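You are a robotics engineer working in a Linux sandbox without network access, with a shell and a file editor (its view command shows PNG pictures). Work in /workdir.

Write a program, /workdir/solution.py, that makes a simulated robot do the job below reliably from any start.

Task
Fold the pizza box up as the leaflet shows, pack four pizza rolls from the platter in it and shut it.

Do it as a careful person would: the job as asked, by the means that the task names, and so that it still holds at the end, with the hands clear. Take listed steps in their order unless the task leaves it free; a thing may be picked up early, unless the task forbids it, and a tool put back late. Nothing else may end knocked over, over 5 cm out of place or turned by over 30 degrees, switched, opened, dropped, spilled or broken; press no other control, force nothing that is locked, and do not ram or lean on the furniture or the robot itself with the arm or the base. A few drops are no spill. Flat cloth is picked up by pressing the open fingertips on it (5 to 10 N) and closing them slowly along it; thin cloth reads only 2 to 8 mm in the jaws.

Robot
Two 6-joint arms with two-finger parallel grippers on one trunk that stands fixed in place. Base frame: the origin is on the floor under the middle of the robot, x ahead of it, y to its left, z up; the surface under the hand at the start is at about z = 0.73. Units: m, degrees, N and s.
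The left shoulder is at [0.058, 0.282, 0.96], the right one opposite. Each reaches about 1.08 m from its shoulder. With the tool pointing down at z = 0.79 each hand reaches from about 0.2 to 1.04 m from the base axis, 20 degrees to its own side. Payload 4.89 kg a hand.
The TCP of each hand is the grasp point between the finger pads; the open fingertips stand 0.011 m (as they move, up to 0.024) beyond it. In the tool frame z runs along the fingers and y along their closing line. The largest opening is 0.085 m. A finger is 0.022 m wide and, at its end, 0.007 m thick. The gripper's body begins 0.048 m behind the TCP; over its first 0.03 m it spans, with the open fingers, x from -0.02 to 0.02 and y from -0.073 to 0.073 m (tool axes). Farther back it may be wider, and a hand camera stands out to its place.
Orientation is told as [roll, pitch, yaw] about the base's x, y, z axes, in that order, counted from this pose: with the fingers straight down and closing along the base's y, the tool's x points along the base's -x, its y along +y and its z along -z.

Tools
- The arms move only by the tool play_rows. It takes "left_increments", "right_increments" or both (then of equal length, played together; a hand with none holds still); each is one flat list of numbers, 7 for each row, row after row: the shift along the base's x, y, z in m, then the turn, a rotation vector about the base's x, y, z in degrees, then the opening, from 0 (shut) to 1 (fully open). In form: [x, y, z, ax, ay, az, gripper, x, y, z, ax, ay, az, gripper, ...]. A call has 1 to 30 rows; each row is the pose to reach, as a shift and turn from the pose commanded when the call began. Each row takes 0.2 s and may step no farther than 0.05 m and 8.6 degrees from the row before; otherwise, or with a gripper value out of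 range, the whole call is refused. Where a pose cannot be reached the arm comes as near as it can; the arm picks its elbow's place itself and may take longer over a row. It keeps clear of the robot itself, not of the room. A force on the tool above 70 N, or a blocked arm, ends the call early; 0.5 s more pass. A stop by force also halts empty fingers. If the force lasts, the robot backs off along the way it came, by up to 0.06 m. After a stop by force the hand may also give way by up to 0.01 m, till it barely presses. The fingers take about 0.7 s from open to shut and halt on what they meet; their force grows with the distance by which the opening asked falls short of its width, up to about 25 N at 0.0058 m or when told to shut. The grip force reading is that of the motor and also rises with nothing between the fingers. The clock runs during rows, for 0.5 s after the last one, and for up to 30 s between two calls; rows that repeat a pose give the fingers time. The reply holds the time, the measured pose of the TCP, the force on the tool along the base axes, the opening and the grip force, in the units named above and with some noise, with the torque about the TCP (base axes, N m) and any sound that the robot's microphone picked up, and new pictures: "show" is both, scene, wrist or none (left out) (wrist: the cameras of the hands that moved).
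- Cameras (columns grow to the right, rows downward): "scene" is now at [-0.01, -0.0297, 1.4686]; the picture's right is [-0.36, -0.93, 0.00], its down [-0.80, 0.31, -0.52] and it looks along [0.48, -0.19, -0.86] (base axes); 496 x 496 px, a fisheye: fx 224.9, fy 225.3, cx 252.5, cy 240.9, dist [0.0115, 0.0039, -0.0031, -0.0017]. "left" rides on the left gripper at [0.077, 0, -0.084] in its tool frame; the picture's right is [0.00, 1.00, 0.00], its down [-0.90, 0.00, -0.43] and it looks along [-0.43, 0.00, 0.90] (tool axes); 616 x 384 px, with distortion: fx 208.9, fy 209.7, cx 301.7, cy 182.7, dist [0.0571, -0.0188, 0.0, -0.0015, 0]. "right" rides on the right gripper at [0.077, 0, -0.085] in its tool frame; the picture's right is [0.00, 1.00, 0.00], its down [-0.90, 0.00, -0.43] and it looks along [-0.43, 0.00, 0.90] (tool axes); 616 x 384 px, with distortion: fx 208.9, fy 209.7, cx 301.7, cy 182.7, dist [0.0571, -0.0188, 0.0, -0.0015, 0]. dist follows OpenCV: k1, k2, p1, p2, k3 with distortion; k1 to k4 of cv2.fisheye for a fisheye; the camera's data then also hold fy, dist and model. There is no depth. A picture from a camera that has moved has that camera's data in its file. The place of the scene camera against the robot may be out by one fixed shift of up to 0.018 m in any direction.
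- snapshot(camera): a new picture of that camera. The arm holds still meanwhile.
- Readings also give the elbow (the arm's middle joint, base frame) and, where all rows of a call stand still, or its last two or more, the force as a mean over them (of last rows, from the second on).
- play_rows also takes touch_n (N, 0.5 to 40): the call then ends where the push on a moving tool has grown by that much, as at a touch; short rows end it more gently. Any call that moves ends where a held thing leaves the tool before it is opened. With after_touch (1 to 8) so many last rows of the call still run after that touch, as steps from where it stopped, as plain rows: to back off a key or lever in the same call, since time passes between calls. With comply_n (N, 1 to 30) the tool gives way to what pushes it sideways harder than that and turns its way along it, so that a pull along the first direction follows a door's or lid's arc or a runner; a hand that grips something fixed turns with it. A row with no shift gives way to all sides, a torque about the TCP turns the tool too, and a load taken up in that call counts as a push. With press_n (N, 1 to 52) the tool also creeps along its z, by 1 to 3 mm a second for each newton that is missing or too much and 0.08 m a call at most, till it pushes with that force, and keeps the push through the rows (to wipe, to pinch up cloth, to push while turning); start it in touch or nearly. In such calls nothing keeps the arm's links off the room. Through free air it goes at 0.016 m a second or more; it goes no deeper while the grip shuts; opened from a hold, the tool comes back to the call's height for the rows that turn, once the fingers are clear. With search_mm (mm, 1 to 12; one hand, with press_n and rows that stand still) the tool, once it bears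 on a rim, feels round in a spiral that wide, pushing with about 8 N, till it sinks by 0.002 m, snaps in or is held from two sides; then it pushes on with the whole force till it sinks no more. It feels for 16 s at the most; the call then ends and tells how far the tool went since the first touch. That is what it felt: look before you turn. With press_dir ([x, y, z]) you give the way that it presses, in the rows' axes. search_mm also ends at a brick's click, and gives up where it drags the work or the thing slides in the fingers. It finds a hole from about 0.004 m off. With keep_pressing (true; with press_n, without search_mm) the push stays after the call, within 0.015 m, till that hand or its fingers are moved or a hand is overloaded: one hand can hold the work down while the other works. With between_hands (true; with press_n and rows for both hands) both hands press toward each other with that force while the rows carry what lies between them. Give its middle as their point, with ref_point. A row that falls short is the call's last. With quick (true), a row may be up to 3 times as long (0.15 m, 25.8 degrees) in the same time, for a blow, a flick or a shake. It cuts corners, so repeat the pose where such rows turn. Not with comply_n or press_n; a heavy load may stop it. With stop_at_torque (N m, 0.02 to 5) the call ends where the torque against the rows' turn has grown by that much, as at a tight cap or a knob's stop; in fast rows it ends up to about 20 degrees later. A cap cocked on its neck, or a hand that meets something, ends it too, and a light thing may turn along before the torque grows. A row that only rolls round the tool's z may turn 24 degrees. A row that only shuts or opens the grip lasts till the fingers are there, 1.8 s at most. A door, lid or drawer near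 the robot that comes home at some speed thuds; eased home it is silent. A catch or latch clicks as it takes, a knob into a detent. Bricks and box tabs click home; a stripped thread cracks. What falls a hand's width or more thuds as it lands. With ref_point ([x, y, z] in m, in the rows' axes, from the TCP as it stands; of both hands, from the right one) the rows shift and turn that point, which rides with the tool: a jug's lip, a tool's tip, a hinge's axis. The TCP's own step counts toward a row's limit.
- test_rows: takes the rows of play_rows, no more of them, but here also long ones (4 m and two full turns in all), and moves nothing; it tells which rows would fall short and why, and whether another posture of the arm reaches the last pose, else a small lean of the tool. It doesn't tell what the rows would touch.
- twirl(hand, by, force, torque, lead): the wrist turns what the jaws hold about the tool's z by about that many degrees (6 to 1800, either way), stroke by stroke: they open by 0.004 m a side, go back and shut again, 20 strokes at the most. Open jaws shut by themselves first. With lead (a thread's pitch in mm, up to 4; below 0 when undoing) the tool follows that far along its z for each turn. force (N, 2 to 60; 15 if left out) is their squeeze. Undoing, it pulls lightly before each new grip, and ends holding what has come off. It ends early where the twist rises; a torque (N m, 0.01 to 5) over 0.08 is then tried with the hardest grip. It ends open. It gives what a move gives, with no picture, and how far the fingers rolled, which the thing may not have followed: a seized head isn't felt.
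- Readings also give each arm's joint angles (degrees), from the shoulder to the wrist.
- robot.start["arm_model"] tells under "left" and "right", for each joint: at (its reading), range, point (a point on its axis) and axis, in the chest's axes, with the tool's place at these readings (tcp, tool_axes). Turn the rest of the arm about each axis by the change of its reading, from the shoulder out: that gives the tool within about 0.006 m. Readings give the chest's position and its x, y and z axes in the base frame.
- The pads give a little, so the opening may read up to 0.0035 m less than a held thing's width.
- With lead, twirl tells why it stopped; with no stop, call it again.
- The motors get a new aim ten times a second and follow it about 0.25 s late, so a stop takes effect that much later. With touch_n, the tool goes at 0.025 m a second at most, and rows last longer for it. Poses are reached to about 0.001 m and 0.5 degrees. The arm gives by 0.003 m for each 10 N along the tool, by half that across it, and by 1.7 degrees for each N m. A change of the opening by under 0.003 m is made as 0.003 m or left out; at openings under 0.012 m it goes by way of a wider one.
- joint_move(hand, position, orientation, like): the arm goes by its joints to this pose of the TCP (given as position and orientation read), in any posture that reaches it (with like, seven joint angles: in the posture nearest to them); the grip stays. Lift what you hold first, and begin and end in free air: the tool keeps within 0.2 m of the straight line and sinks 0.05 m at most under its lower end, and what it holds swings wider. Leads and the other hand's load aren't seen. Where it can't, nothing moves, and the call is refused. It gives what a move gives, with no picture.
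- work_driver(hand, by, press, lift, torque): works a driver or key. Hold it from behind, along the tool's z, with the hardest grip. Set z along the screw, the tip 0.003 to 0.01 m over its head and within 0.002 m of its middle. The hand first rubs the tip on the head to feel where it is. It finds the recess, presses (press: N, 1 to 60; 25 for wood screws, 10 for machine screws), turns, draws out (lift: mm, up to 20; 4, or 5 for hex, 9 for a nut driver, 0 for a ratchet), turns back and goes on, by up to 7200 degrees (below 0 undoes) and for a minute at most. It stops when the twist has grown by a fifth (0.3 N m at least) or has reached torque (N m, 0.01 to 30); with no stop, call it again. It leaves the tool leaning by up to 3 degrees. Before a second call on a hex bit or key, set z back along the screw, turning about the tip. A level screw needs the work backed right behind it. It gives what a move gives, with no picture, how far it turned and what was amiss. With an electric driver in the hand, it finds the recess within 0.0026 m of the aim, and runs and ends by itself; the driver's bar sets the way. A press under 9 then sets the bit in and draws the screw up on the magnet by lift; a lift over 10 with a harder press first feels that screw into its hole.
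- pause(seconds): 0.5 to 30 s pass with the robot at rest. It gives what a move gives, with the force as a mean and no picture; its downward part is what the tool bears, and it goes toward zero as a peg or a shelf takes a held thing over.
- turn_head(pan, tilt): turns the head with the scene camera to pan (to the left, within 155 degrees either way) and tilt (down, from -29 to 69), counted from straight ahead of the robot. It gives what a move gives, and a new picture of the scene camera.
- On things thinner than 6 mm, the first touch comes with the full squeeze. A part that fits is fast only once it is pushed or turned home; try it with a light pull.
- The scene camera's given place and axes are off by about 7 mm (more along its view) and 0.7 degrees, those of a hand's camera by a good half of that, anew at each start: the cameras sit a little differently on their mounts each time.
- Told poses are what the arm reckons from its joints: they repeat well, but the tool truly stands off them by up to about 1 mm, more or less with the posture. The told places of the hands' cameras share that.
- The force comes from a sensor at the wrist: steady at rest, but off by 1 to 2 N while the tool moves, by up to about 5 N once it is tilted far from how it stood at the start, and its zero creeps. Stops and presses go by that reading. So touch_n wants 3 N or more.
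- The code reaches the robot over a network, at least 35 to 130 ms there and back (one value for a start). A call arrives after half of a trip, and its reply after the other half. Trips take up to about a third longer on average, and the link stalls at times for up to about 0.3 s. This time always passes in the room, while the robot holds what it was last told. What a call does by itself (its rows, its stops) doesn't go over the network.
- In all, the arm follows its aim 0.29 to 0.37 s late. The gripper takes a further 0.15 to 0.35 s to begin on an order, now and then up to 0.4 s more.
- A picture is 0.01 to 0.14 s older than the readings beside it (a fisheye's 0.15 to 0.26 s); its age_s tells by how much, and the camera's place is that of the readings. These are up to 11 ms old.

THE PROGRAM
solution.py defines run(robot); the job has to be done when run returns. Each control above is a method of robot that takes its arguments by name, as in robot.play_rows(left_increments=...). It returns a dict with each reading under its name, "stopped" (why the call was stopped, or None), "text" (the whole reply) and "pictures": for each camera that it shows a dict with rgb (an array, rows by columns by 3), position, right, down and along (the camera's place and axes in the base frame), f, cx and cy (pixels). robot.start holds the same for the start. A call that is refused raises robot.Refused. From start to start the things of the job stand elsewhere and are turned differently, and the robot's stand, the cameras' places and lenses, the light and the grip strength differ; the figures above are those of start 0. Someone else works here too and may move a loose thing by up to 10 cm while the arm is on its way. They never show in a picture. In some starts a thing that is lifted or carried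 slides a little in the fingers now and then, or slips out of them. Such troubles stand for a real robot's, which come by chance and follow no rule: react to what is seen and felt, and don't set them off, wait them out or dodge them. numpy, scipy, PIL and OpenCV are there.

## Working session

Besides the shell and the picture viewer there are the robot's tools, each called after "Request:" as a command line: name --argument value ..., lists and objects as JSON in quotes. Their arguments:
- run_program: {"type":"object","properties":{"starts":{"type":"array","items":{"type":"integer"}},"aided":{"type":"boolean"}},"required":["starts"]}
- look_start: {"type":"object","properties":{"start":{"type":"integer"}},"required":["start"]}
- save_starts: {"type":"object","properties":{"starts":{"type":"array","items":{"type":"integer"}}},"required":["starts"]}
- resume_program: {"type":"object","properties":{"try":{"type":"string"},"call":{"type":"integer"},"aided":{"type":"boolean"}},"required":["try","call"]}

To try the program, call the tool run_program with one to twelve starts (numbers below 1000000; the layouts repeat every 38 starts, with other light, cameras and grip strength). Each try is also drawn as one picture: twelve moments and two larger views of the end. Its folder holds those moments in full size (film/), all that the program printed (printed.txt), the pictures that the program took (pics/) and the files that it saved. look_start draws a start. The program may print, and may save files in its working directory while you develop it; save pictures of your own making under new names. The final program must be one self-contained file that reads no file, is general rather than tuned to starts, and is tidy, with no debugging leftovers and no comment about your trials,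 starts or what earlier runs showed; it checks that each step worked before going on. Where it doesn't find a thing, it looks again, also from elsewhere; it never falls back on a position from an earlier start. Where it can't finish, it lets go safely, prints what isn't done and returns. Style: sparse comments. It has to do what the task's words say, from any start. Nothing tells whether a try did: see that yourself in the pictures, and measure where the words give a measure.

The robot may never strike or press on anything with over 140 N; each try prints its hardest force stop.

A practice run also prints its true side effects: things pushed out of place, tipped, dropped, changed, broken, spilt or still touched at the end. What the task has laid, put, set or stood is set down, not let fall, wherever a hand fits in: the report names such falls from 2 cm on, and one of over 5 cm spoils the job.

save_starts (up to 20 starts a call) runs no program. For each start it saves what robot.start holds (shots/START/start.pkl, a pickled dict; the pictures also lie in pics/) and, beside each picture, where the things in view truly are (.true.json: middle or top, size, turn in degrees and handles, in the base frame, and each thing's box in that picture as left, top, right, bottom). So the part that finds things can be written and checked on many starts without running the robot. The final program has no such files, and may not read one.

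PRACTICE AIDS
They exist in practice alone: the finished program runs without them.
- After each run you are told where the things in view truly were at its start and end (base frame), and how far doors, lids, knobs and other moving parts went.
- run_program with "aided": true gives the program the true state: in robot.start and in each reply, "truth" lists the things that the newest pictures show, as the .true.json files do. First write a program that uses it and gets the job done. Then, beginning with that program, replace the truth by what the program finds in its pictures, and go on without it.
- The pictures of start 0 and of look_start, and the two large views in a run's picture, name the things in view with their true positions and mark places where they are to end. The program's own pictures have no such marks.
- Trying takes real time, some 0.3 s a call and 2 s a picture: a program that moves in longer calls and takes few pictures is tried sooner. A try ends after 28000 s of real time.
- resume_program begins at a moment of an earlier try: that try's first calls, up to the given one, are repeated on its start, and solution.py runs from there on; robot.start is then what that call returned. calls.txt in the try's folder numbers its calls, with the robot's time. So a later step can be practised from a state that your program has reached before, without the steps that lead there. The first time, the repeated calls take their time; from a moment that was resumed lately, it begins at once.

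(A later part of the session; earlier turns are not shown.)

```bash
cd /workdir && ls && wc -l src/* && cat build.sh
```

```text
__pycache__
build.sh
cam.py
dev.py
ed.py
exp1.py
lib0.py
mv.sh
pics
runs
sheet.py
shots
solution.py
src
start0
t1.py
t2.py
t3.py
t4.py
tmp
  179 src/a_model.py
  219 src/b_vision.py
  193 src/c_plan.py
   89 src/d_hands.py
  162 src/e_bench.py
   99 src/f_setup.py
  169 src/g_fold.py
   40 src/y_run.py
  131 src/z_dev.py
 1281 total
#!/bin/bash
# [PEEK=fn,fn ROWS=5 ONCE=1] build.sh final | build.sh dev [until] [cheat] [runNo stage]
cd /workdir
cat src/[a-y]_*.py > solution.py
if [ "$1" = dev ]; then
  R=None; if [ -n "$4" ]; then R="'$(ls -d /workdir/runs/$4_* | grep "start${S}" | head -1)/state$(printf %02d $5).pkl'"; python3 -c "
import pickle;print('resume',$R,'call',pickle.load(open($R,'rb'))['calls'])"; fi
  printf "\nUNTIL, CHEAT, RESUME, PEEK, PEEK_ROWS, ONCE = ${2:-99}, ${3:-0}, $R, '$PEEK'.split(','), ${ROWS:-30}, ${ONCE:-0}\n" >> solution.py
  cat src/z_dev.py >> solution.py
fi
python3 -m py_compile solution.py && wc -l solution.py
```

```bash
cd /workdir && cat src/a_model.py src/b_vision.py
```

```text
"""Fold a flat pizza box as its leaflet shows, pack four pizza rolls into it and shut it.

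The box frame lies on the table under the middle of the base, with y toward the lid. The left hand
works on the front half of the box and the right hand on the back half; one holds while the other folds.
"""
import itertools
import re

import cv2
import numpy as np
from scipy.spatial.transform import Rotation

LEFT, RIGHT = 'left', 'right'
TABLE = 0.73
CARD = 0.003
HALF_X, HALF_Y = 0.0865, 0.0915
WALL = 0.051
EAR_Y = 0.088
LID_X, LID_LENGTH = 0.082, 0.173
LID_END = HALF_Y + WALL + LID_LENGTH
WING, FLAP = 0.043, 0.0425
FRONT_END = 0.1995
ROLL_RADIUS, ROLL_FOOT, ROLL_HEIGHT = 0.027, 0.004, 0.022
X, Y, Z = np.eye(3)


class Setback(Exception):
    """A step did not work out, but may be tried again."""


def sin(degrees):
    return np.sin(np.radians(degrees))


def cos(degrees):
    return np.cos(np.radians(degrees))


def wrap(degrees):
    return (degrees + 180) % 360 - 180


def unit(v):
    return v / (np.linalg.norm(v, axis=-1, keepdims=True) + 1e-12)


def turn(axis, degrees):
    return Rotation.from_rotvec(np.multiply.outer(np.radians(degrees), axis)).as_matrix()


def grid(*axes):
    return np.stack(np.meshgrid(*axes, indexing='ij'), -1).reshape(-1, len(axes))


def span(reach, step):
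    count = int(round(reach / step))
    return np.arange(-count, count + 1) * step


def place(pose, points):
    """Box-frame points in the base frame, for one pose (x, y, yaw) or an array of them."""
    pose, points = np.asarray(pose, float), np.asarray(points, float)
    x, y, yaw = (pose[..., i].reshape(pose.shape[:-1] + (1,) * (points.ndim - 1)) for i in range(3))
    c, s = cos(yaw), sin(yaw)
    u, v, w = points[..., 0], points[..., 1], points[..., 2]
    return np.stack(np.broadcast_arrays(x + c * u - s * v, y + s * u + c * v, TABLE + w), -1)


# ---------------------------------------------------------------- the box

class Panel:
    """A convex piece of card, given where it lies in the flat blank."""

    def __init__(self, parent, hinge, outward, outline):
        self.parent = parent
        self.pivot = np.array([*np.multiply(outward, hinge), CARD / 2])
        self.axis = np.cross([*outward, 0.0], Z)
        outline = np.array(outline, np.float32)
        corners = outline[cv2.convexHull(outline, returnPoints=False)[:, 0]].astype(float)
        self.corners = np.c_[corners, np.zeros(len(corners))]
        sides = np.roll(self.corners, -1, 0) - self.corners
        normals = np.cross(unit(sides), Z)
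        self.normals = np.vstack([normals, Z, -Z])
        self.offsets = np.r_[(normals * self.corners).sum(1), CARD, 0.0]
        self.beyond = self.corners + sides / 2 + normals * 0.001 + Z * CARD / 2
        self.white = np.ones(len(self.normals), bool)
        counts = (np.linalg.norm(sides, axis=1) / 0.006).astype(int)
        side = np.repeat(np.arange(len(sides)), counts)
        along = np.concatenate([(np.arange(n) + 1.0) / (n + 1) for n in counts])
        self.rim = self.corners[side] + sides[side] * along[:, None]
        self.rim_normals = normals[side]

    def holds(self, points):
        return (points @ self.normals.T <= self.offsets).all(1)


def lay_out_blank():
    def band(near, far, near_half, far_half=None):
        return [(s * half, y) for s in (-1, 1) for half, y in ((near_half, near), (far_half or near_half, far))]

    def mirrored(points, sx, sy=1):
        return [(sx * x, sy * y) for x, y in points]

    panels = {
        'base': Panel(None, 0, (0, 1), band(-HALF_Y, HALF_Y, HALF_X)),
        'front': Panel('base', HALF_Y, (0, -1), band(-HALF_Y, -0.1427, HALF_X)),
        'top': Panel('front', 0.1427, (0, -1), band(-0.1427, -0.1495, 0.084)),
        'inner': Panel('top', 0.1495, (0, -1), band(-0.1495, -FRONT_END, 0.084, 0.081)),
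        'back': Panel('base', HALF_Y, (0, 1), band(HALF_Y, HALF_Y + WALL, 0.086)),
        'lid': Panel('back', HALF_Y + WALL, (0, 1), band(HALF_Y + WALL, LID_END, LID_X)),
        'flap': Panel('lid', LID_END, (0, 1), band(LID_END, LID_END + FLAP, 0.077, 0.066)),
    }
    side = [(HALF_X, -EAR_Y), (HALF_X + WALL, -EAR_Y), (HALF_X + WALL, EAR_Y), (HALF_X, EAR_Y)]
    wing = [(LID_X, 0.147), (0.093, 0.152), (0.106, 0.163), (0.116, 0.177), (0.125, 0.196), (0.125, 0.292),
            (LID_X, 0.309)]
    tab = [(0.03, -FRONT_END), (0.063, -FRONT_END), (0.062, -0.2025), (0.031, -0.2025)]
    for sx in (-1, 1):
        panels['side', sx] = Panel('base', HALF_X, (sx, 0), mirrored(side, sx))
        panels['wing', sx] = Panel('lid', LID_X, (sx, 0), mirrored(wing, sx))
        panels['tab', sx] = Panel('inner', FRONT_END, (0, -1), mirrored(tab, sx))
        for sy, end in ((-1, 0.149), (1, 0.1468)):
            ear = [(0.09, EAR_Y), (0.1357, EAR_Y), (0.1357, end - 0.017), (0.126, end), (0.09, end)]
            panels['ear', sx, sy] = Panel(('side', sx), EAR_Y, (0, sy), mirrored(ear, sx, sy))
    for panel in panels.values():
        panel.white[:-2] = np.any([other.holds(panel.beyond) for other in panels.values()], 0)
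    return panels


PANELS = lay_out_blank()
SIDES = [('side', sx) for sx in (-1, 1)]
WINGS = [('wing', sx) for sx in (-1, 1)]
EARS = [('ear', sx, sy) for sx in (-1, 1) for sy in (-1, 1)]


def carried_by(name):
    """The panel and all that hangs on it."""
    return [name] + [n for child, panel in PANELS.items() if panel.parent == name for n in carried_by(child)]


class Box:
    """Pose (x, y, yaw) of the base and the fold angle of each panel."""

    def __init__(self, pose, angles=None):
        self.pose = np.array(pose, float)
        self.angles = dict(angles or dict.fromkeys(PANELS, 0.0))

    def changed(self, angles):
        return Box(self.pose, {**self.angles, **angles})

    def frames(self):
        """Rotation and shift that take each panel from the flat blank to the base frame."""
        frames = {'base': (turn(Z, self.pose[2]), np.array([*self.pose[:2], TABLE]))}
        for name, panel in PANELS.items():
            if panel.parent:
                rotation, shift = frames[panel.parent]
                folded = rotation @ turn(panel.axis, self.angles[name])
                frames[name] = folded, shift + (rotation - folded) @ panel.pivot
        return frames

    def point(self, name, point):
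        """Box-frame place of a point of the flat blank that rides on a panel."""
        rotation, shift = Box((0, 0, 0), self.angles).frames()[name]
        return np.asarray(point, float) @ rotation.T + shift - Z * TABLE


def cast(frames, origin, rays):
    """Distance to the card along each ray, and whether a white face rather than a cut edge is hit."""
    depth, white = np.full(len(rays), np.inf), np.zeros(len(rays), bool)
    for name, (rotation, shift) in frames.items():
        panel = PANELS[name]
        normals = panel.normals @ rotation.T
        slope = normals @ rays.T + 1e-12
        reach = (panel.offsets + normals @ (shift - origin))[:, None] / slope
        entries = np.where(slope < 0, reach, -np.inf)
        entry = entries.max(0)
        hit = (entry > 0) & (entry < depth) & (entry < np.where(slope > 0, reach, np.inf).min(0))
        depth[hit], white[hit] = entry[hit], panel.white[entries[:, hit].argmax(0)]
    return depth, white


# ---------------------------------------------------------------- seeing

class Camera:
    """What has been learnt of a camera: its error of place (m) and turn (degrees), and its colour cast."""

    def __init__(self, name):
        self.name, self.mount, self.tint = name, np.zeros(6), np.ones(3, np.float32)

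    def balance(self, picture, box):
        view = View(self, picture)
        card = place(box.pose, grid(span(0.07, 0.01), np.arange(-0.08, 0.3, 0.01), [CARD]))
        rgb = view.sample(view.project(card)[None], view.rgb)[0]
        rgb = rgb[rgb.min(1) > 0.6 * view.level]
        if len(rgb) > 30:
            self.tint = self.tint * np.median(rgb / rgb.mean(1, keepdims=True), 0)


class View:
    """A picture, prepared for finding white card in it."""

    def __init__(self, camera, picture):
        self.name, self.mount, self.picture = camera.name, camera.mount, picture
        self.rgb = cv2.GaussianBlur(picture['rgb'].astype(np.float32), (0, 0), 0.6) / camera.tint
        high, low = self.rgb.max(2), self.rgb.min(2)
        self.level = level = np.percentile(high, 95)
        dark = (high < 0.24 * level).astype(np.uint8)
        dark = cv2.morphologyEx(dark, cv2.MORPH_OPEN, np.ones((5, 5), np.uint8))
        self.hidden = cv2.dilate(dark, np.ones((7, 7), np.uint8)) > 0
        self.whiteness = np.where(self.hidden, np.nan, low / (high + 0.17 * level)).astype(np.float32)

    def camera(self):
        axes = np.array([self.picture[k] for k in ('right', 'down', 'along')], float).T
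        return np.array(self.picture['position']) + axes @ self.mount[:3], axes @ turn(self.mount[3:], 1.0)

    def project(self, points):
        origin, axes = self.camera()
        x, y, z = np.moveaxis((points - origin) @ axes, -1, 0)
        k = self.picture['dist']
        if self.picture['model'] == 'fisheye':
            radius = np.hypot(x, y) + 1e-12
            angle = np.arctan2(radius, z)
            a = angle * angle
            scale = angle * (1 + a * (k[0] + a * (k[1] + a * (k[2] + a * k[3])))) / radius
            x, y = x * scale, y * scale
        else:
            z = np.maximum(z, 1e-4)
            x, y = x / z, y / z
            r = np.minimum(x * x + y * y, 3.6)
            scale = 1 + r * (k[0] + r * (k[1] + r * k[4]))
            x, y = (x * scale + 2 * k[2] * x * y + k[3] * (r + 2 * x * x),
                    y * scale + 2 * k[3] * x * y + k[2] * (r + 2 * y * y))
        pixels = np.stack([self.picture['cx'] + self.picture['f'] * x, self.picture['cy'] + self.picture['fy'] * y], -1)
        return np.clip(pixels, -1e4, 1e4)

    def sample(self, pixels, image=None):
        """Image values at a 2-d array of pixels; nan outside the picture."""
        image = self.whiteness if image is None else image
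        if not pixels.size:
            return np.zeros(pixels.shape[:-1] + image.shape[2:], np.float32)
        return cv2.remap(image, pixels.astype(np.float32), None, cv2.INTER_LINEAR, borderValue=(np.nan,) * 4)


class Outline:
    """The points of a box at which a view should show a white face ending."""

    def __init__(self, view, box, names=PANELS):
        self.view = view
        frames = box.frames()
        origin, _ = view.camera()
        self.names = list(names)
        local, world, tangents, outward, owner = [], [], [], [], []
        for index, name in enumerate(self.names):
            panel, (rotation, shift) = PANELS[name], frames[name]
            rim = panel.rim + Z * CARD * (((origin - shift) @ rotation)[2] > CARD / 2)
            local.append(rim)
            world.append(rim @ rotation.T + shift)
            tangents.append(np.cross(Z, panel.rim_normals) @ rotation.T)
            outward.append(panel.rim_normals @ rotation.T)
            owner.append(np.full(len(rim), index))
        local, world, tangents, outward, owner = map(np.concatenate, (local, world, tangents, outward, owner))
        distance = np.linalg.norm(world - origin, axis=1)
        rays = (world - origin) / distance[:, None]
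        across = unit(np.cross(rays, tangents))
        across *= np.sign((across * outward).sum(1, keepdims=True))
        offsets = np.array([-2.2, -0.2, 0.5, 1.5, 6.0])[:, None, None] / view.picture['f']
        depth, white = cast(frames, origin, (rays + offsets * across).reshape(-1, 3))
        depth, white = depth.reshape(5, -1), white.reshape(5, -1)
        keep = white[0] & white[1] & (depth[1] > distance - 0.005) & ~white[2] & ~white[3]
        self.local, self.owner, self.world = local[keep], owner[keep], world[keep]
        self.across, self.free = across[keep], ~white[4][keep]
        self.pixels = view.project(self.world)
        along = unit(view.project(self.world + tangents[keep] * 1e-4) - self.pixels)
        self.normals = along[:, ::-1] * [1, -1]
        beside = view.project(self.world + self.across * 1e-4) - self.pixels
        self.normals *= np.sign((self.normals * beside).sum(1, keepdims=True))

    def moved(self, frames):
        """How far, in pixels along the normals, the points lie elsewhere with these frames."""
        rotations = np.array([frames[name][0] for name in self.names])[self.owner]
        shifts = np.array([frames[name][1] for name in self.names])[self.owner]
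        world = np.einsum('nij,nj->ni', rotations, self.local) + shifts
        return ((self.view.project(world) - self.pixels) * self.normals).sum(1)

    def match(self, reach):
        """Offset to the best step from white within reach pixels; nan where there is none."""
        steps = span(reach + 2.0, 0.5)
        pixels = self.pixels[:, None] + steps[:, None] * self.normals[:, None]
        beside = 1.2 * self.normals[:, None, ::-1] * [1, -1]
        profile = sum(self.view.sample(pixels + s * beside) for s in (-1, 0, 1)) / 3
        self.seen = np.isfinite(profile[:, np.abs(steps) <= 2]).all(1)
        drop = np.nan_to_num(profile[:, :-6] - profile[:, 6:] + profile[:, 1:-5] - profile[:, 5:-1]) / 2
        steps = steps[3:-3]
        before, middle, after = drop[:, :-2], drop[:, 1:-1], drop[:, 2:]
        peaks = (middle >= before) & (middle > after) & (middle > 0.07) & (profile[:, :-8] > 0.42)
        merit = np.where(peaks, np.minimum(middle, 0.2) * (1 - 0.5 * np.abs(steps[1:-1]) / reach), 0)
        best = (np.arange(len(drop)), merit.argmax(1))
        fine = 0.25 * (before - after)[best] / np.minimum((before - 2 * middle + after)[best], -1e-6)
        return np.where(self.seen & (merit[best] > 0), steps[1:-1][best[1]] + fine, np.nan)


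def agreement(views, box, names=PANELS, tolerance=1.2):
    """How many outline points of the named panels are confirmed, and how many are in sight."""
    found = seen = 0
    for view in views:
        outline = Outline(view, box, names)
        found += np.sum(np.abs(outline.match(tolerance + 1)) < tolerance)
        seen += outline.seen.sum()
    return int(found), int(seen)


def fit(views, box, free=(), reaches=(10, 6, 4, 2.5, 2), moves=True, mounts=()):
    """The box with its pose, its free angles and the given camera mounts adjusted to the edges seen."""
    free = list(free)
    start = np.concatenate([box.pose, [box.angles[name] for name in free], *mounts])
    steps = np.array([1e-4, 1e-4, 0.05] + [0.1] * len(free) + ([1e-4] * 3 + [0.03] * 3) * len(mounts))
    doubt = np.array(([0.01, 0.01, 3.0] if moves else [1e-4, 1e-4, 0.03]) + [6.0] * len(free)
                     + ([0.002] * 3 + [0.2] * 3) * len(mounts))
    start[3 + len(free):] = 0
    values = np.concatenate([start[:3 + len(free)], *mounts])

    def apply(v):
        for i, mount in enumerate(mounts):
            mount[:] = v[3 + len(free) + 6 * i:][:6]
        return Box(v[:3], {**box.angles, **dict(zip(free, v[3:]))})

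    for reach in reaches:
        outlines = [Outline(view, apply(values)) for view in views]
        offsets = np.concatenate([outline.match(reach) for outline in outlines])
        columns = []
        for change in np.diag(steps):
            frames = apply(values + change).frames()
            columns.append(np.concatenate([outline.moved(frames) for outline in outlines]))
        good = np.isfinite(offsets)
        slopes, offsets = (np.array(columns).T / steps)[good], offsets[good]
        change = np.zeros(len(values))
        for scale in np.geomspace(reach, max(0.5, reach / 6), 6):
            weights = 0.5 / (1 + ((offsets - slopes @ change) / scale) ** 2) ** 2
            normal = slopes.T @ (slopes * weights[:, None]) + np.diag(doubt ** -2)
            change = np.linalg.solve(normal, slopes.T @ (weights * offsets) + (start - values) / doubt ** 2)
        values = values + change
    return apply(values)


def sweep(views, box, poses, width):
    """Contrast of the box's silhouette, taken width (m) to either side, at each of many poses."""
    total = np.zeros(len(poses))
    for view in views:
        outline = Outline(view, box)
        chosen = np.flatnonzero(outline.free)
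        chosen = chosen[::len(chosen) // 70 + 1]
        rotation = turn(Z, box.pose[2])
        points = (outline.world[chosen] - place(box.pose, [0, 0, 0])) @ rotation
        across = outline.across[chosen] @ rotation * width
        for part in np.array_split(np.arange(len(poses)), len(poses) // 4000 + 1):
            inside, outside = (view.sample(view.project(place(poses[part], points + s * across))) for s in (-1, 1))
            contrast = np.clip(inside - outside, -0.2, 0.2) - 0.05 - 0.5 * np.maximum(0, 0.55 - inside)
            total[part] += np.nansum(contrast, 1)
    return total


def search(views, box, reach, yaw_reach):
    """The best pose for the box within reach (m) and yaw_reach (degrees) of where it is supposed."""
    poses = box.pose + grid(span(reach, 0.02), span(reach, 0.02), span(yaw_reach, 8))
    scores = sweep(views, box, poses, 0.014)
    results = []
    for _ in range(4):
        pose = poses[scores.argmax()]
        near = pose + grid(span(0.018, 0.006), span(0.018, 0.006), span(8, 2))
        near_scores = sweep(views, Box(pose, box.angles), near, 0.006)
        results.append((near_scores.max(), near[near_scores.argmax()]))
        alike = (np.abs(poses[:, :2] - pose[:2]).max(1) < 0.03) & (np.abs(wrap(poses[:, 2] - pose[2])) < 12)
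        scores[alike] = -np.inf
    return Box(max(results, key=lambda result: result[0])[1], box.angles)


def scan(views, box, ranges, names):
    """The box with those fold angles, out of the given ranges, that best explain the named panels."""
    def merit(candidate):
        found, seen = agreement(views, candidate, names, tolerance=2.5)
        return found - 0.35 * seen

    candidates = (box.changed(dict(zip(ranges, angles))) for angles in itertools.product(*ranges.values()))
    return max(candidates, key=merit)



def track(views, box, names=(), tolerance=1.5):
    """The box as the views show it, with the named fold angles measured; None if they do not confirm it."""
    for reach in (0, 0.12):
        guess = search(views, box, reach, 32) if reach else box
        guess = fit(views, guess, reaches=(8, 4))
        for name in names:
            guess = scan(views, guess, {name: guess.angles[name] + span(110, 5)}, carried_by(name))
        guess = fit(views, guess, names, reaches=(5, 3, 2, 2))
        found, seen = agreement(views, guess, tolerance=tolerance)
        if found > max(30, 0.55 * seen):
            return guess
    return None
```

```bash
cd /workdir && cat src/c_plan.py src/d_hands.py
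```

```text
# ---------------------------------------------------------------- tool poses and reach

class Pose:
    """Place and axes of a TCP in the base frame, with the opening of the jaws."""

    def __init__(self, position, axes, gap):
        self.position, self.axes, self.gap = np.asarray(position, float), axes, gap

    def shifted(self, by):
        return Pose(self.position + by, self.axes, self.gap)

    def opened(self, gap):
        return Pose(self.position, self.axes, gap)

    def tip(self):
        return self.position + self.axes[:, 2] * finger_length(self.gap)


def finger_length(gap):
    """How far the fingertips stand beyond the TCP; they swing forward as the jaws shut."""
    return np.sqrt(0.0567 ** 2 - (gap / 2 - 0.0055) ** 2) - 0.0325


def tool(camera, toward=(0, 0), lean=0.0):
    """Axes of a tool that points down, its camera on the side given by an angle, its top leaning toward (x, y)."""
    return turn(np.cross(Z, [*toward, 0.0]), lean) @ turn(Z, camera) @ np.diag([1.0, -1.0, -1.0])


class Arm:
    """Kinematics of an elbow-up arm, enough to tell how comfortably it reaches a pose."""

    def __init__(self, start, hand):
        model = start['arm_model'][hand]
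        points, axes = np.array(model['point']), np.array(model['axis'])
        self.base = points[0] + start['chest position']
        self.offset = (points[0] - points[5]) @ axes[1]
        self.wrist = np.linalg.norm(points[6] - points[5]) / np.sqrt(2)
        self.hand = (model['tcp'] - points[5]) @ np.array(model['tool_axes'])[2]
        self.length = sum(np.linalg.norm(np.cross(points[j] - points[i], axes[1])) for i, j in ((1, 3), (3, 4)))

    def posture(self, position, axes):
        """Distance from shoulder to wrist, and the roll of the last joint."""
        along = axes[..., 2]
        centre = position - self.hand * along - self.base
        radius = np.maximum(np.hypot(centre[..., 0], centre[..., 1]), abs(self.offset))
        heading = np.arctan2(centre[..., 1], centre[..., 0]) + np.arcsin(self.offset / radius)
        ahead = np.stack([np.cos(heading), np.sin(heading), 0 * heading], -1)
        link = unit(np.cross(along, np.cross(Z, ahead)))
        wrist = centre - self.wrist * link
        roll = np.degrees(np.arctan2((link * axes[..., 1]).sum(-1), -(link * axes[..., 0]).sum(-1)))
        return np.hypot((wrist * ahead).sum(-1), wrist[..., 2]), roll

    def margin(self, position, axes):
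        stretch, roll = self.posture(position, axes)
        return np.minimum(np.minimum(self.length - 0.004 - stretch, stretch - 0.18), (170 - np.abs(roll)) / 300)


# ---------------------------------------------------------------- where to work

def is_wood(rgb, level):
    r, g, b = np.moveaxis(rgb, -1, 0)
    return (r > 0.3 * level) & (r - b > 0.23 * r) & (g - b > 0.33 * (r - b)) & (g - b < 0.9 * (r - b))


def is_blue(rgb, level):
    r, g, b = np.moveaxis(rgb, -1, 0)
    return (b > 0.3 * level) & (b - r > 0.17 * b) & (g > r)


def patches(mask, least):
    """The convex hulls of the sizeable patches of a mask."""
    mask = cv2.morphologyEx(mask.astype(np.uint8), cv2.MORPH_OPEN, np.ones((3, 3), np.uint8))
    contours = cv2.findContours(mask, cv2.RETR_EXTERNAL, cv2.CHAIN_APPROX_SIMPLE)[0]
    return [cv2.convexHull(c) for c in contours if cv2.contourArea(c) >= least]


def best_rectangle(gains):
    """Corners of the rectangle round the middle of a map that gathers the most gain."""
    size = len(gains)
    middle, best = size // 2, (-np.inf, None)
    for angle in np.arange(0, 90, 1.0):
        warp = cv2.getRotationMatrix2D((middle, middle), angle, 1)
        turned = cv2.warpAffine(gains, warp, (size, size), borderValue=-1)
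        limits = [(middle - 20, middle + 20)] * 2
        for axis in (0, 1, 0, 1):
            sums = np.cumsum(np.take(turned, range(*limits[1 - axis]), 1 - axis).sum(1 - axis))
            limits[axis] = sums[:middle].argmin(), middle + sums[middle:].argmax()
        gain = turned[slice(*limits[0]), slice(*limits[1])].sum()
        if gain > best[0]:
            corners = np.array([(limits[1][i], limits[0][j], 1) for i, j in ((0, 0), (0, 1), (1, 1), (1, 0))])
            best = gain, corners @ cv2.invertAffineTransform(warp).T
    return np.int32(np.rint(best[1]))


class Ground:
    """Maps of the distance to the table's edge, to the platter and to the leaflet."""

    CELL, SIZE = 0.005, 300

    def __init__(self, views, box):
        self.corner = box.pose[:2] - self.CELL * self.SIZE / 2
        cells = grid(np.arange(self.SIZE), np.arange(self.SIZE)).reshape(self.SIZE, self.SIZE, 2)[..., ::-1]
        points = np.dstack([self.corner + cells * self.CELL, np.full(cells.shape[:2], TABLE)])
        wood, blue, pale, card, light = np.zeros((5, self.SIZE, self.SIZE), bool)
        for view in views:
            pixels, origin = view.project(points), view.camera()[0]
            rgb = view.sample(pixels, view.rgb)
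            wood |= is_wood(rgb, view.level)
            light |= rgb.max(2) > 0.5 * view.level
            if view.name != 'scene':
                hit = np.isfinite(cast(box.frames(), origin, unit(points - origin).reshape(-1, 3))[0])
                hit = cv2.dilate(hit.reshape(wood.shape).astype(np.uint8), np.ones((5, 5), np.uint8)) > 0
                blue |= is_blue(rgb, view.level)
                pale |= (view.sample(pixels) > 0.55) & ~hit
                card |= hit
        gains = np.select([wood, card, light | blue], [1.0, 0.5, -0.1], -1.0)
        gains *= np.exp(-((points[..., :2] - place(box.pose, [0, 0.07, 0])[:2]) ** 2).sum(2) / 0.4 ** 2)
        table = self.filled([best_rectangle(gains.astype(np.float32))])
        inland = cv2.erode(table, np.ones((5, 5), np.uint8)) > 0
        platter = self.filled(sorted(patches(blue & inland, 100), key=cv2.contourArea)[-1:])
        leaflet = self.filled(patches(pale & ~wood & inland & (platter == 0), 100))
        self.table = self.distance(table) - self.distance(1 - table)
        self.platter = self.distance(1 - platter) - self.distance(platter)
        self.leaflet = self.distance(1 - leaflet) - self.distance(leaflet)

    def filled(self, hulls):
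        mask = np.zeros((self.SIZE, self.SIZE), np.uint8)
        for hull in hulls:
            cv2.fillConvexPoly(mask, hull, 1)
        return mask

    def distance(self, mask):
        return np.minimum(cv2.distanceTransform(mask, cv2.DIST_L2, 5) * self.CELL, 1.0)

    def at(self, field, points):
        cells = np.clip(np.rint((points[..., :2] - self.corner) / self.CELL), 0, self.SIZE - 1).astype(int)
        return field[cells[..., 1], cells[..., 0]]


CAMERA_SIDE = {LEFT: -90, RIGHT: 90}
WORKING_POSES = [
    (LEFT, (0, -0.185, 0), tool(0, (0, -1), 25)),
    (LEFT, (0, -0.075, 0.06), tool(0, (0, -1), 40)),
    (LEFT, (-0.095, -0.12, 0.02), tool(-90, (0, -1), 5)),
    (LEFT, (0.095, -0.12, 0.02), tool(-90, (0, -1), 5)),
    (LEFT, (0, 0.18, 0), tool(-90, (0, -1), 20)),
    (LEFT, (0.1, -0.04, 0.1), tool(-90, (1, 0), 37)),
    (RIGHT, (-0.125, 0.045, 0.01), tool(90, (-1, 0), 30)),
    (RIGHT, (0.125, 0.045, 0.01), tool(90, (1, 0), 30)),
    (RIGHT, (0.11, 0.245, 0.01), tool(90, (1, 0), 30)),
    (RIGHT, (0, 0.345, 0.01), tool(0, (0, 1), 30)),
    (RIGHT, (-0.1, -0.04, 0.1), tool(90, (-1, 0), 37)),
]
BORNE = np.array([(-0.1, -0.1, 0), (0.1, -0.1, 0), (-0.1, 0.1, 0), (0.1, 0.1, 0), (0, -0.19, 0),
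                  (-0.07, 0.25, 0), (0.07, 0.25, 0), (0, 0.285, 0)])
BLANK_RIM = np.concatenate([PANELS[name].corners for name in ['inner', 'flap'] + EARS + WINGS]
                           + [[(sx * (HALF_X + WALL), y, 0) for sx in (-1, 1) for y in (-0.05, 0, 0.05)]])
FINGER_ROOM = np.array([(0, -0.235, 0), (-0.17, 0.045, 0), (0.17, 0.045, 0), (0, 0.39, 0)])
WRIST_ROOM = np.array([(-0.26, y, 0) for y in (-0.06, 0.045, 0.14, 0.25)] + [(-0.2, -0.2, 0), (0, -0.3, 0)])


def shortfall(values, wanted):
    return (np.maximum(0, wanted - values) ** 2).sum(-1)


def awkwardness(poses, ground, arms):
    """How badly each pose of the box lacks reach, table under it or room around it (m squared)."""
    yaws, around = turn(Z, poses[:, 2]), place(poses, np.vstack([BLANK_RIM, FINGER_ROOM]))
    margins = np.stack([arms[hand].margin(place(poses, np.array(tip) - 0.02 * axes[:, 2]), yaws @ axes)
                        for hand, tip, axes in WORKING_POSES], -1)
    return (4 * shortfall(margins, 0.015) + 0.1 * shortfall(margins, 0.05)
            + shortfall(ground.at(ground.table, place(poses, BORNE)), 0.015)
            + 0.01 * shortfall(ground.at(ground.table, place(poses, BLANK_RIM)), 0.0)
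            + 2 * shortfall(ground.at(ground.platter, around), 0.02)
            + 2 * shortfall(ground.at(ground.leaflet, around), 0.04)
            + shortfall(ground.at(ground.leaflet, place(poses, WRIST_ROOM)), 0.0)
            + 0.02 * shortfall(ground.at(ground.leaflet, place(poses, WRIST_ROOM)), 0.04))


def choose_workplace(box, ground, arms):
    """The best pose to which the box can be slid straight, and how much better it is than the present one."""
    yaws = box.pose[2] + wrap(np.arange(140, 193, 4) - box.pose[2])
    poses = grid(box.pose[0] + span(0.32, 0.01), box.pose[1] + span(0.32, 0.01), yaws)
    effort = 2e-4 * (np.linalg.norm((poses - box.pose) * [1, 1, 0.004], axis=1))
    costs = awkwardness(poses, ground, arms) + effort
    obstacles = np.minimum(ground.platter, ground.leaflet)
    room = np.minimum(ground.at(obstacles, place(box.pose, BLANK_RIM)) - 0.004, 0.012)
    for best in np.argsort(costs):
        way = np.linspace(box.pose, poses[best], 12)
        if (ground.at(obstacles, place(way, BLANK_RIM)) >= room).all():
            return poses[best], awkwardness(box.pose[None], ground, arms)[0] - costs[best]


# ---------------------------------------------------------------- moving

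HANDS = (LEFT, RIGHT)
OPEN = 0.085
FAST, STEADY, SLOW = 0.045, 0.012, 0.006
ROWS_PER_CALL = 30


class Hands:
    """Plays paths of poses on the two arms and keeps the last reading."""

    def __init__(self, robot):
        self.robot, self.reading = robot, robot.start
        self.aim = {hand: self.measured(hand) for hand in HANDS}

    def measured(self, hand):
        axes = Rotation.from_euler('xyz', self.reading[hand + '_orientation'], degrees=True).as_matrix() @ tool(180)
        return Pose(self.reading[hand + '_position'], axes, min(OPEN, self.reading[hand + '_finger_gap']))

    def force(self, hand):
        return np.array(self.reading[hand + '_wrist_force'])

    def sync(self, hand):
        self.aim[hand] = self.measured(hand).opened(self.aim[hand].gap)

    def wait(self, seconds):
        self.reading = self.robot.pause(seconds=seconds)

    def rows(self, paths, step):
        """The paths cut into rows, each a dict of poses that the hands reach together."""
        rows, last = [], {hand: self.aim[hand] for hand in paths}
        for index in range(max(map(len, paths.values()))):
            goal = {hand: path[min(index, len(path) - 1)] for hand, path in paths.items()}
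            shifts = {hand: goal[hand].position - last[hand].position for hand in paths}
            turns = {hand: Rotation.from_matrix(goal[hand].axes @ last[hand].axes.T).as_rotvec(True) for hand in paths}
            count = int(max(max(np.linalg.norm(shifts[h]) / step, np.linalg.norm(turns[h]) / 8) for h in paths)) + 1
            for part in np.arange(1, count + 1) / count:
                rows.append({hand: Pose(last[hand].position + part * shifts[hand],
                                        turn(turns[hand], part) @ last[hand].axes, goal[hand].gap) for hand in paths})
            last = goal
        return rows

    def move(self, paths, step=FAST, rest=0, **options):
        """Follow the paths. Returns False if a touch that was asked for ended the move."""
        rows = self.rows(paths, step)
        rows += rows[-1:] * rest
        while rows:
            batch, increments = rows[:ROWS_PER_CALL], {}
            for hand in paths:
                aim = self.aim[hand]
                increments[hand + '_increments'] = [float(value) for row in batch for value in (
                    *(row[hand].position - aim.position),
                    *Rotation.from_matrix(row[hand].axes @ aim.axes.T).as_rotvec(True), row[hand].gap / OPEN)]
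            self.reading = self.robot.play_rows(**increments, **options)
            self.aim.update(batch[-1])
            rows = rows[len(batch):]
            stopped, short = self.reading['stopped'], 'short by' in self.reading['text']
            if not stopped and not short:
                continue
            row = re.search(r'in row (\d+)', stopped or '')
            done = min(int(row[1]), len(batch)) if row else len(batch)
            self.aim.update(batch[done - 1])
            for hand in paths:
                self.sync(hand)
            if short:
                raise Setback('a hand cannot reach its place')
            if 'held thing' in stopped:
                # also reported when card springs off a finger, so the caller judges by what it sees and feels
                rows = batch[min(done, len(batch) - 1):] + rows if done < len(batch) or rows else []
                rows = rows and self.rows({hand: [row[hand] for row in rows] for hand in paths}, max(step, STEADY))
            elif 'touch_n' in options and 'limit' not in stopped:
                return False
            else:
                raise Setback('a hand was stopped: ' + stopped)
        return True

    def grip(self, hand, gap):
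        self.move({hand: [self.aim[hand].opened(gap)]}, rest=3)

    def travel(self, goals, clearance):
        """Up to the clearance, across and down; ends at rest with the aims checked against the readings."""
        def raised(pose):
            return pose.shifted(Z * max(0, TABLE + clearance - pose.tip()[2]))

        self.move({hand: [raised(self.aim[hand]), raised(goal), goal] for hand, goal in goals.items()}, rest=1)
        for hand in goals:
            self.sync(hand)
```

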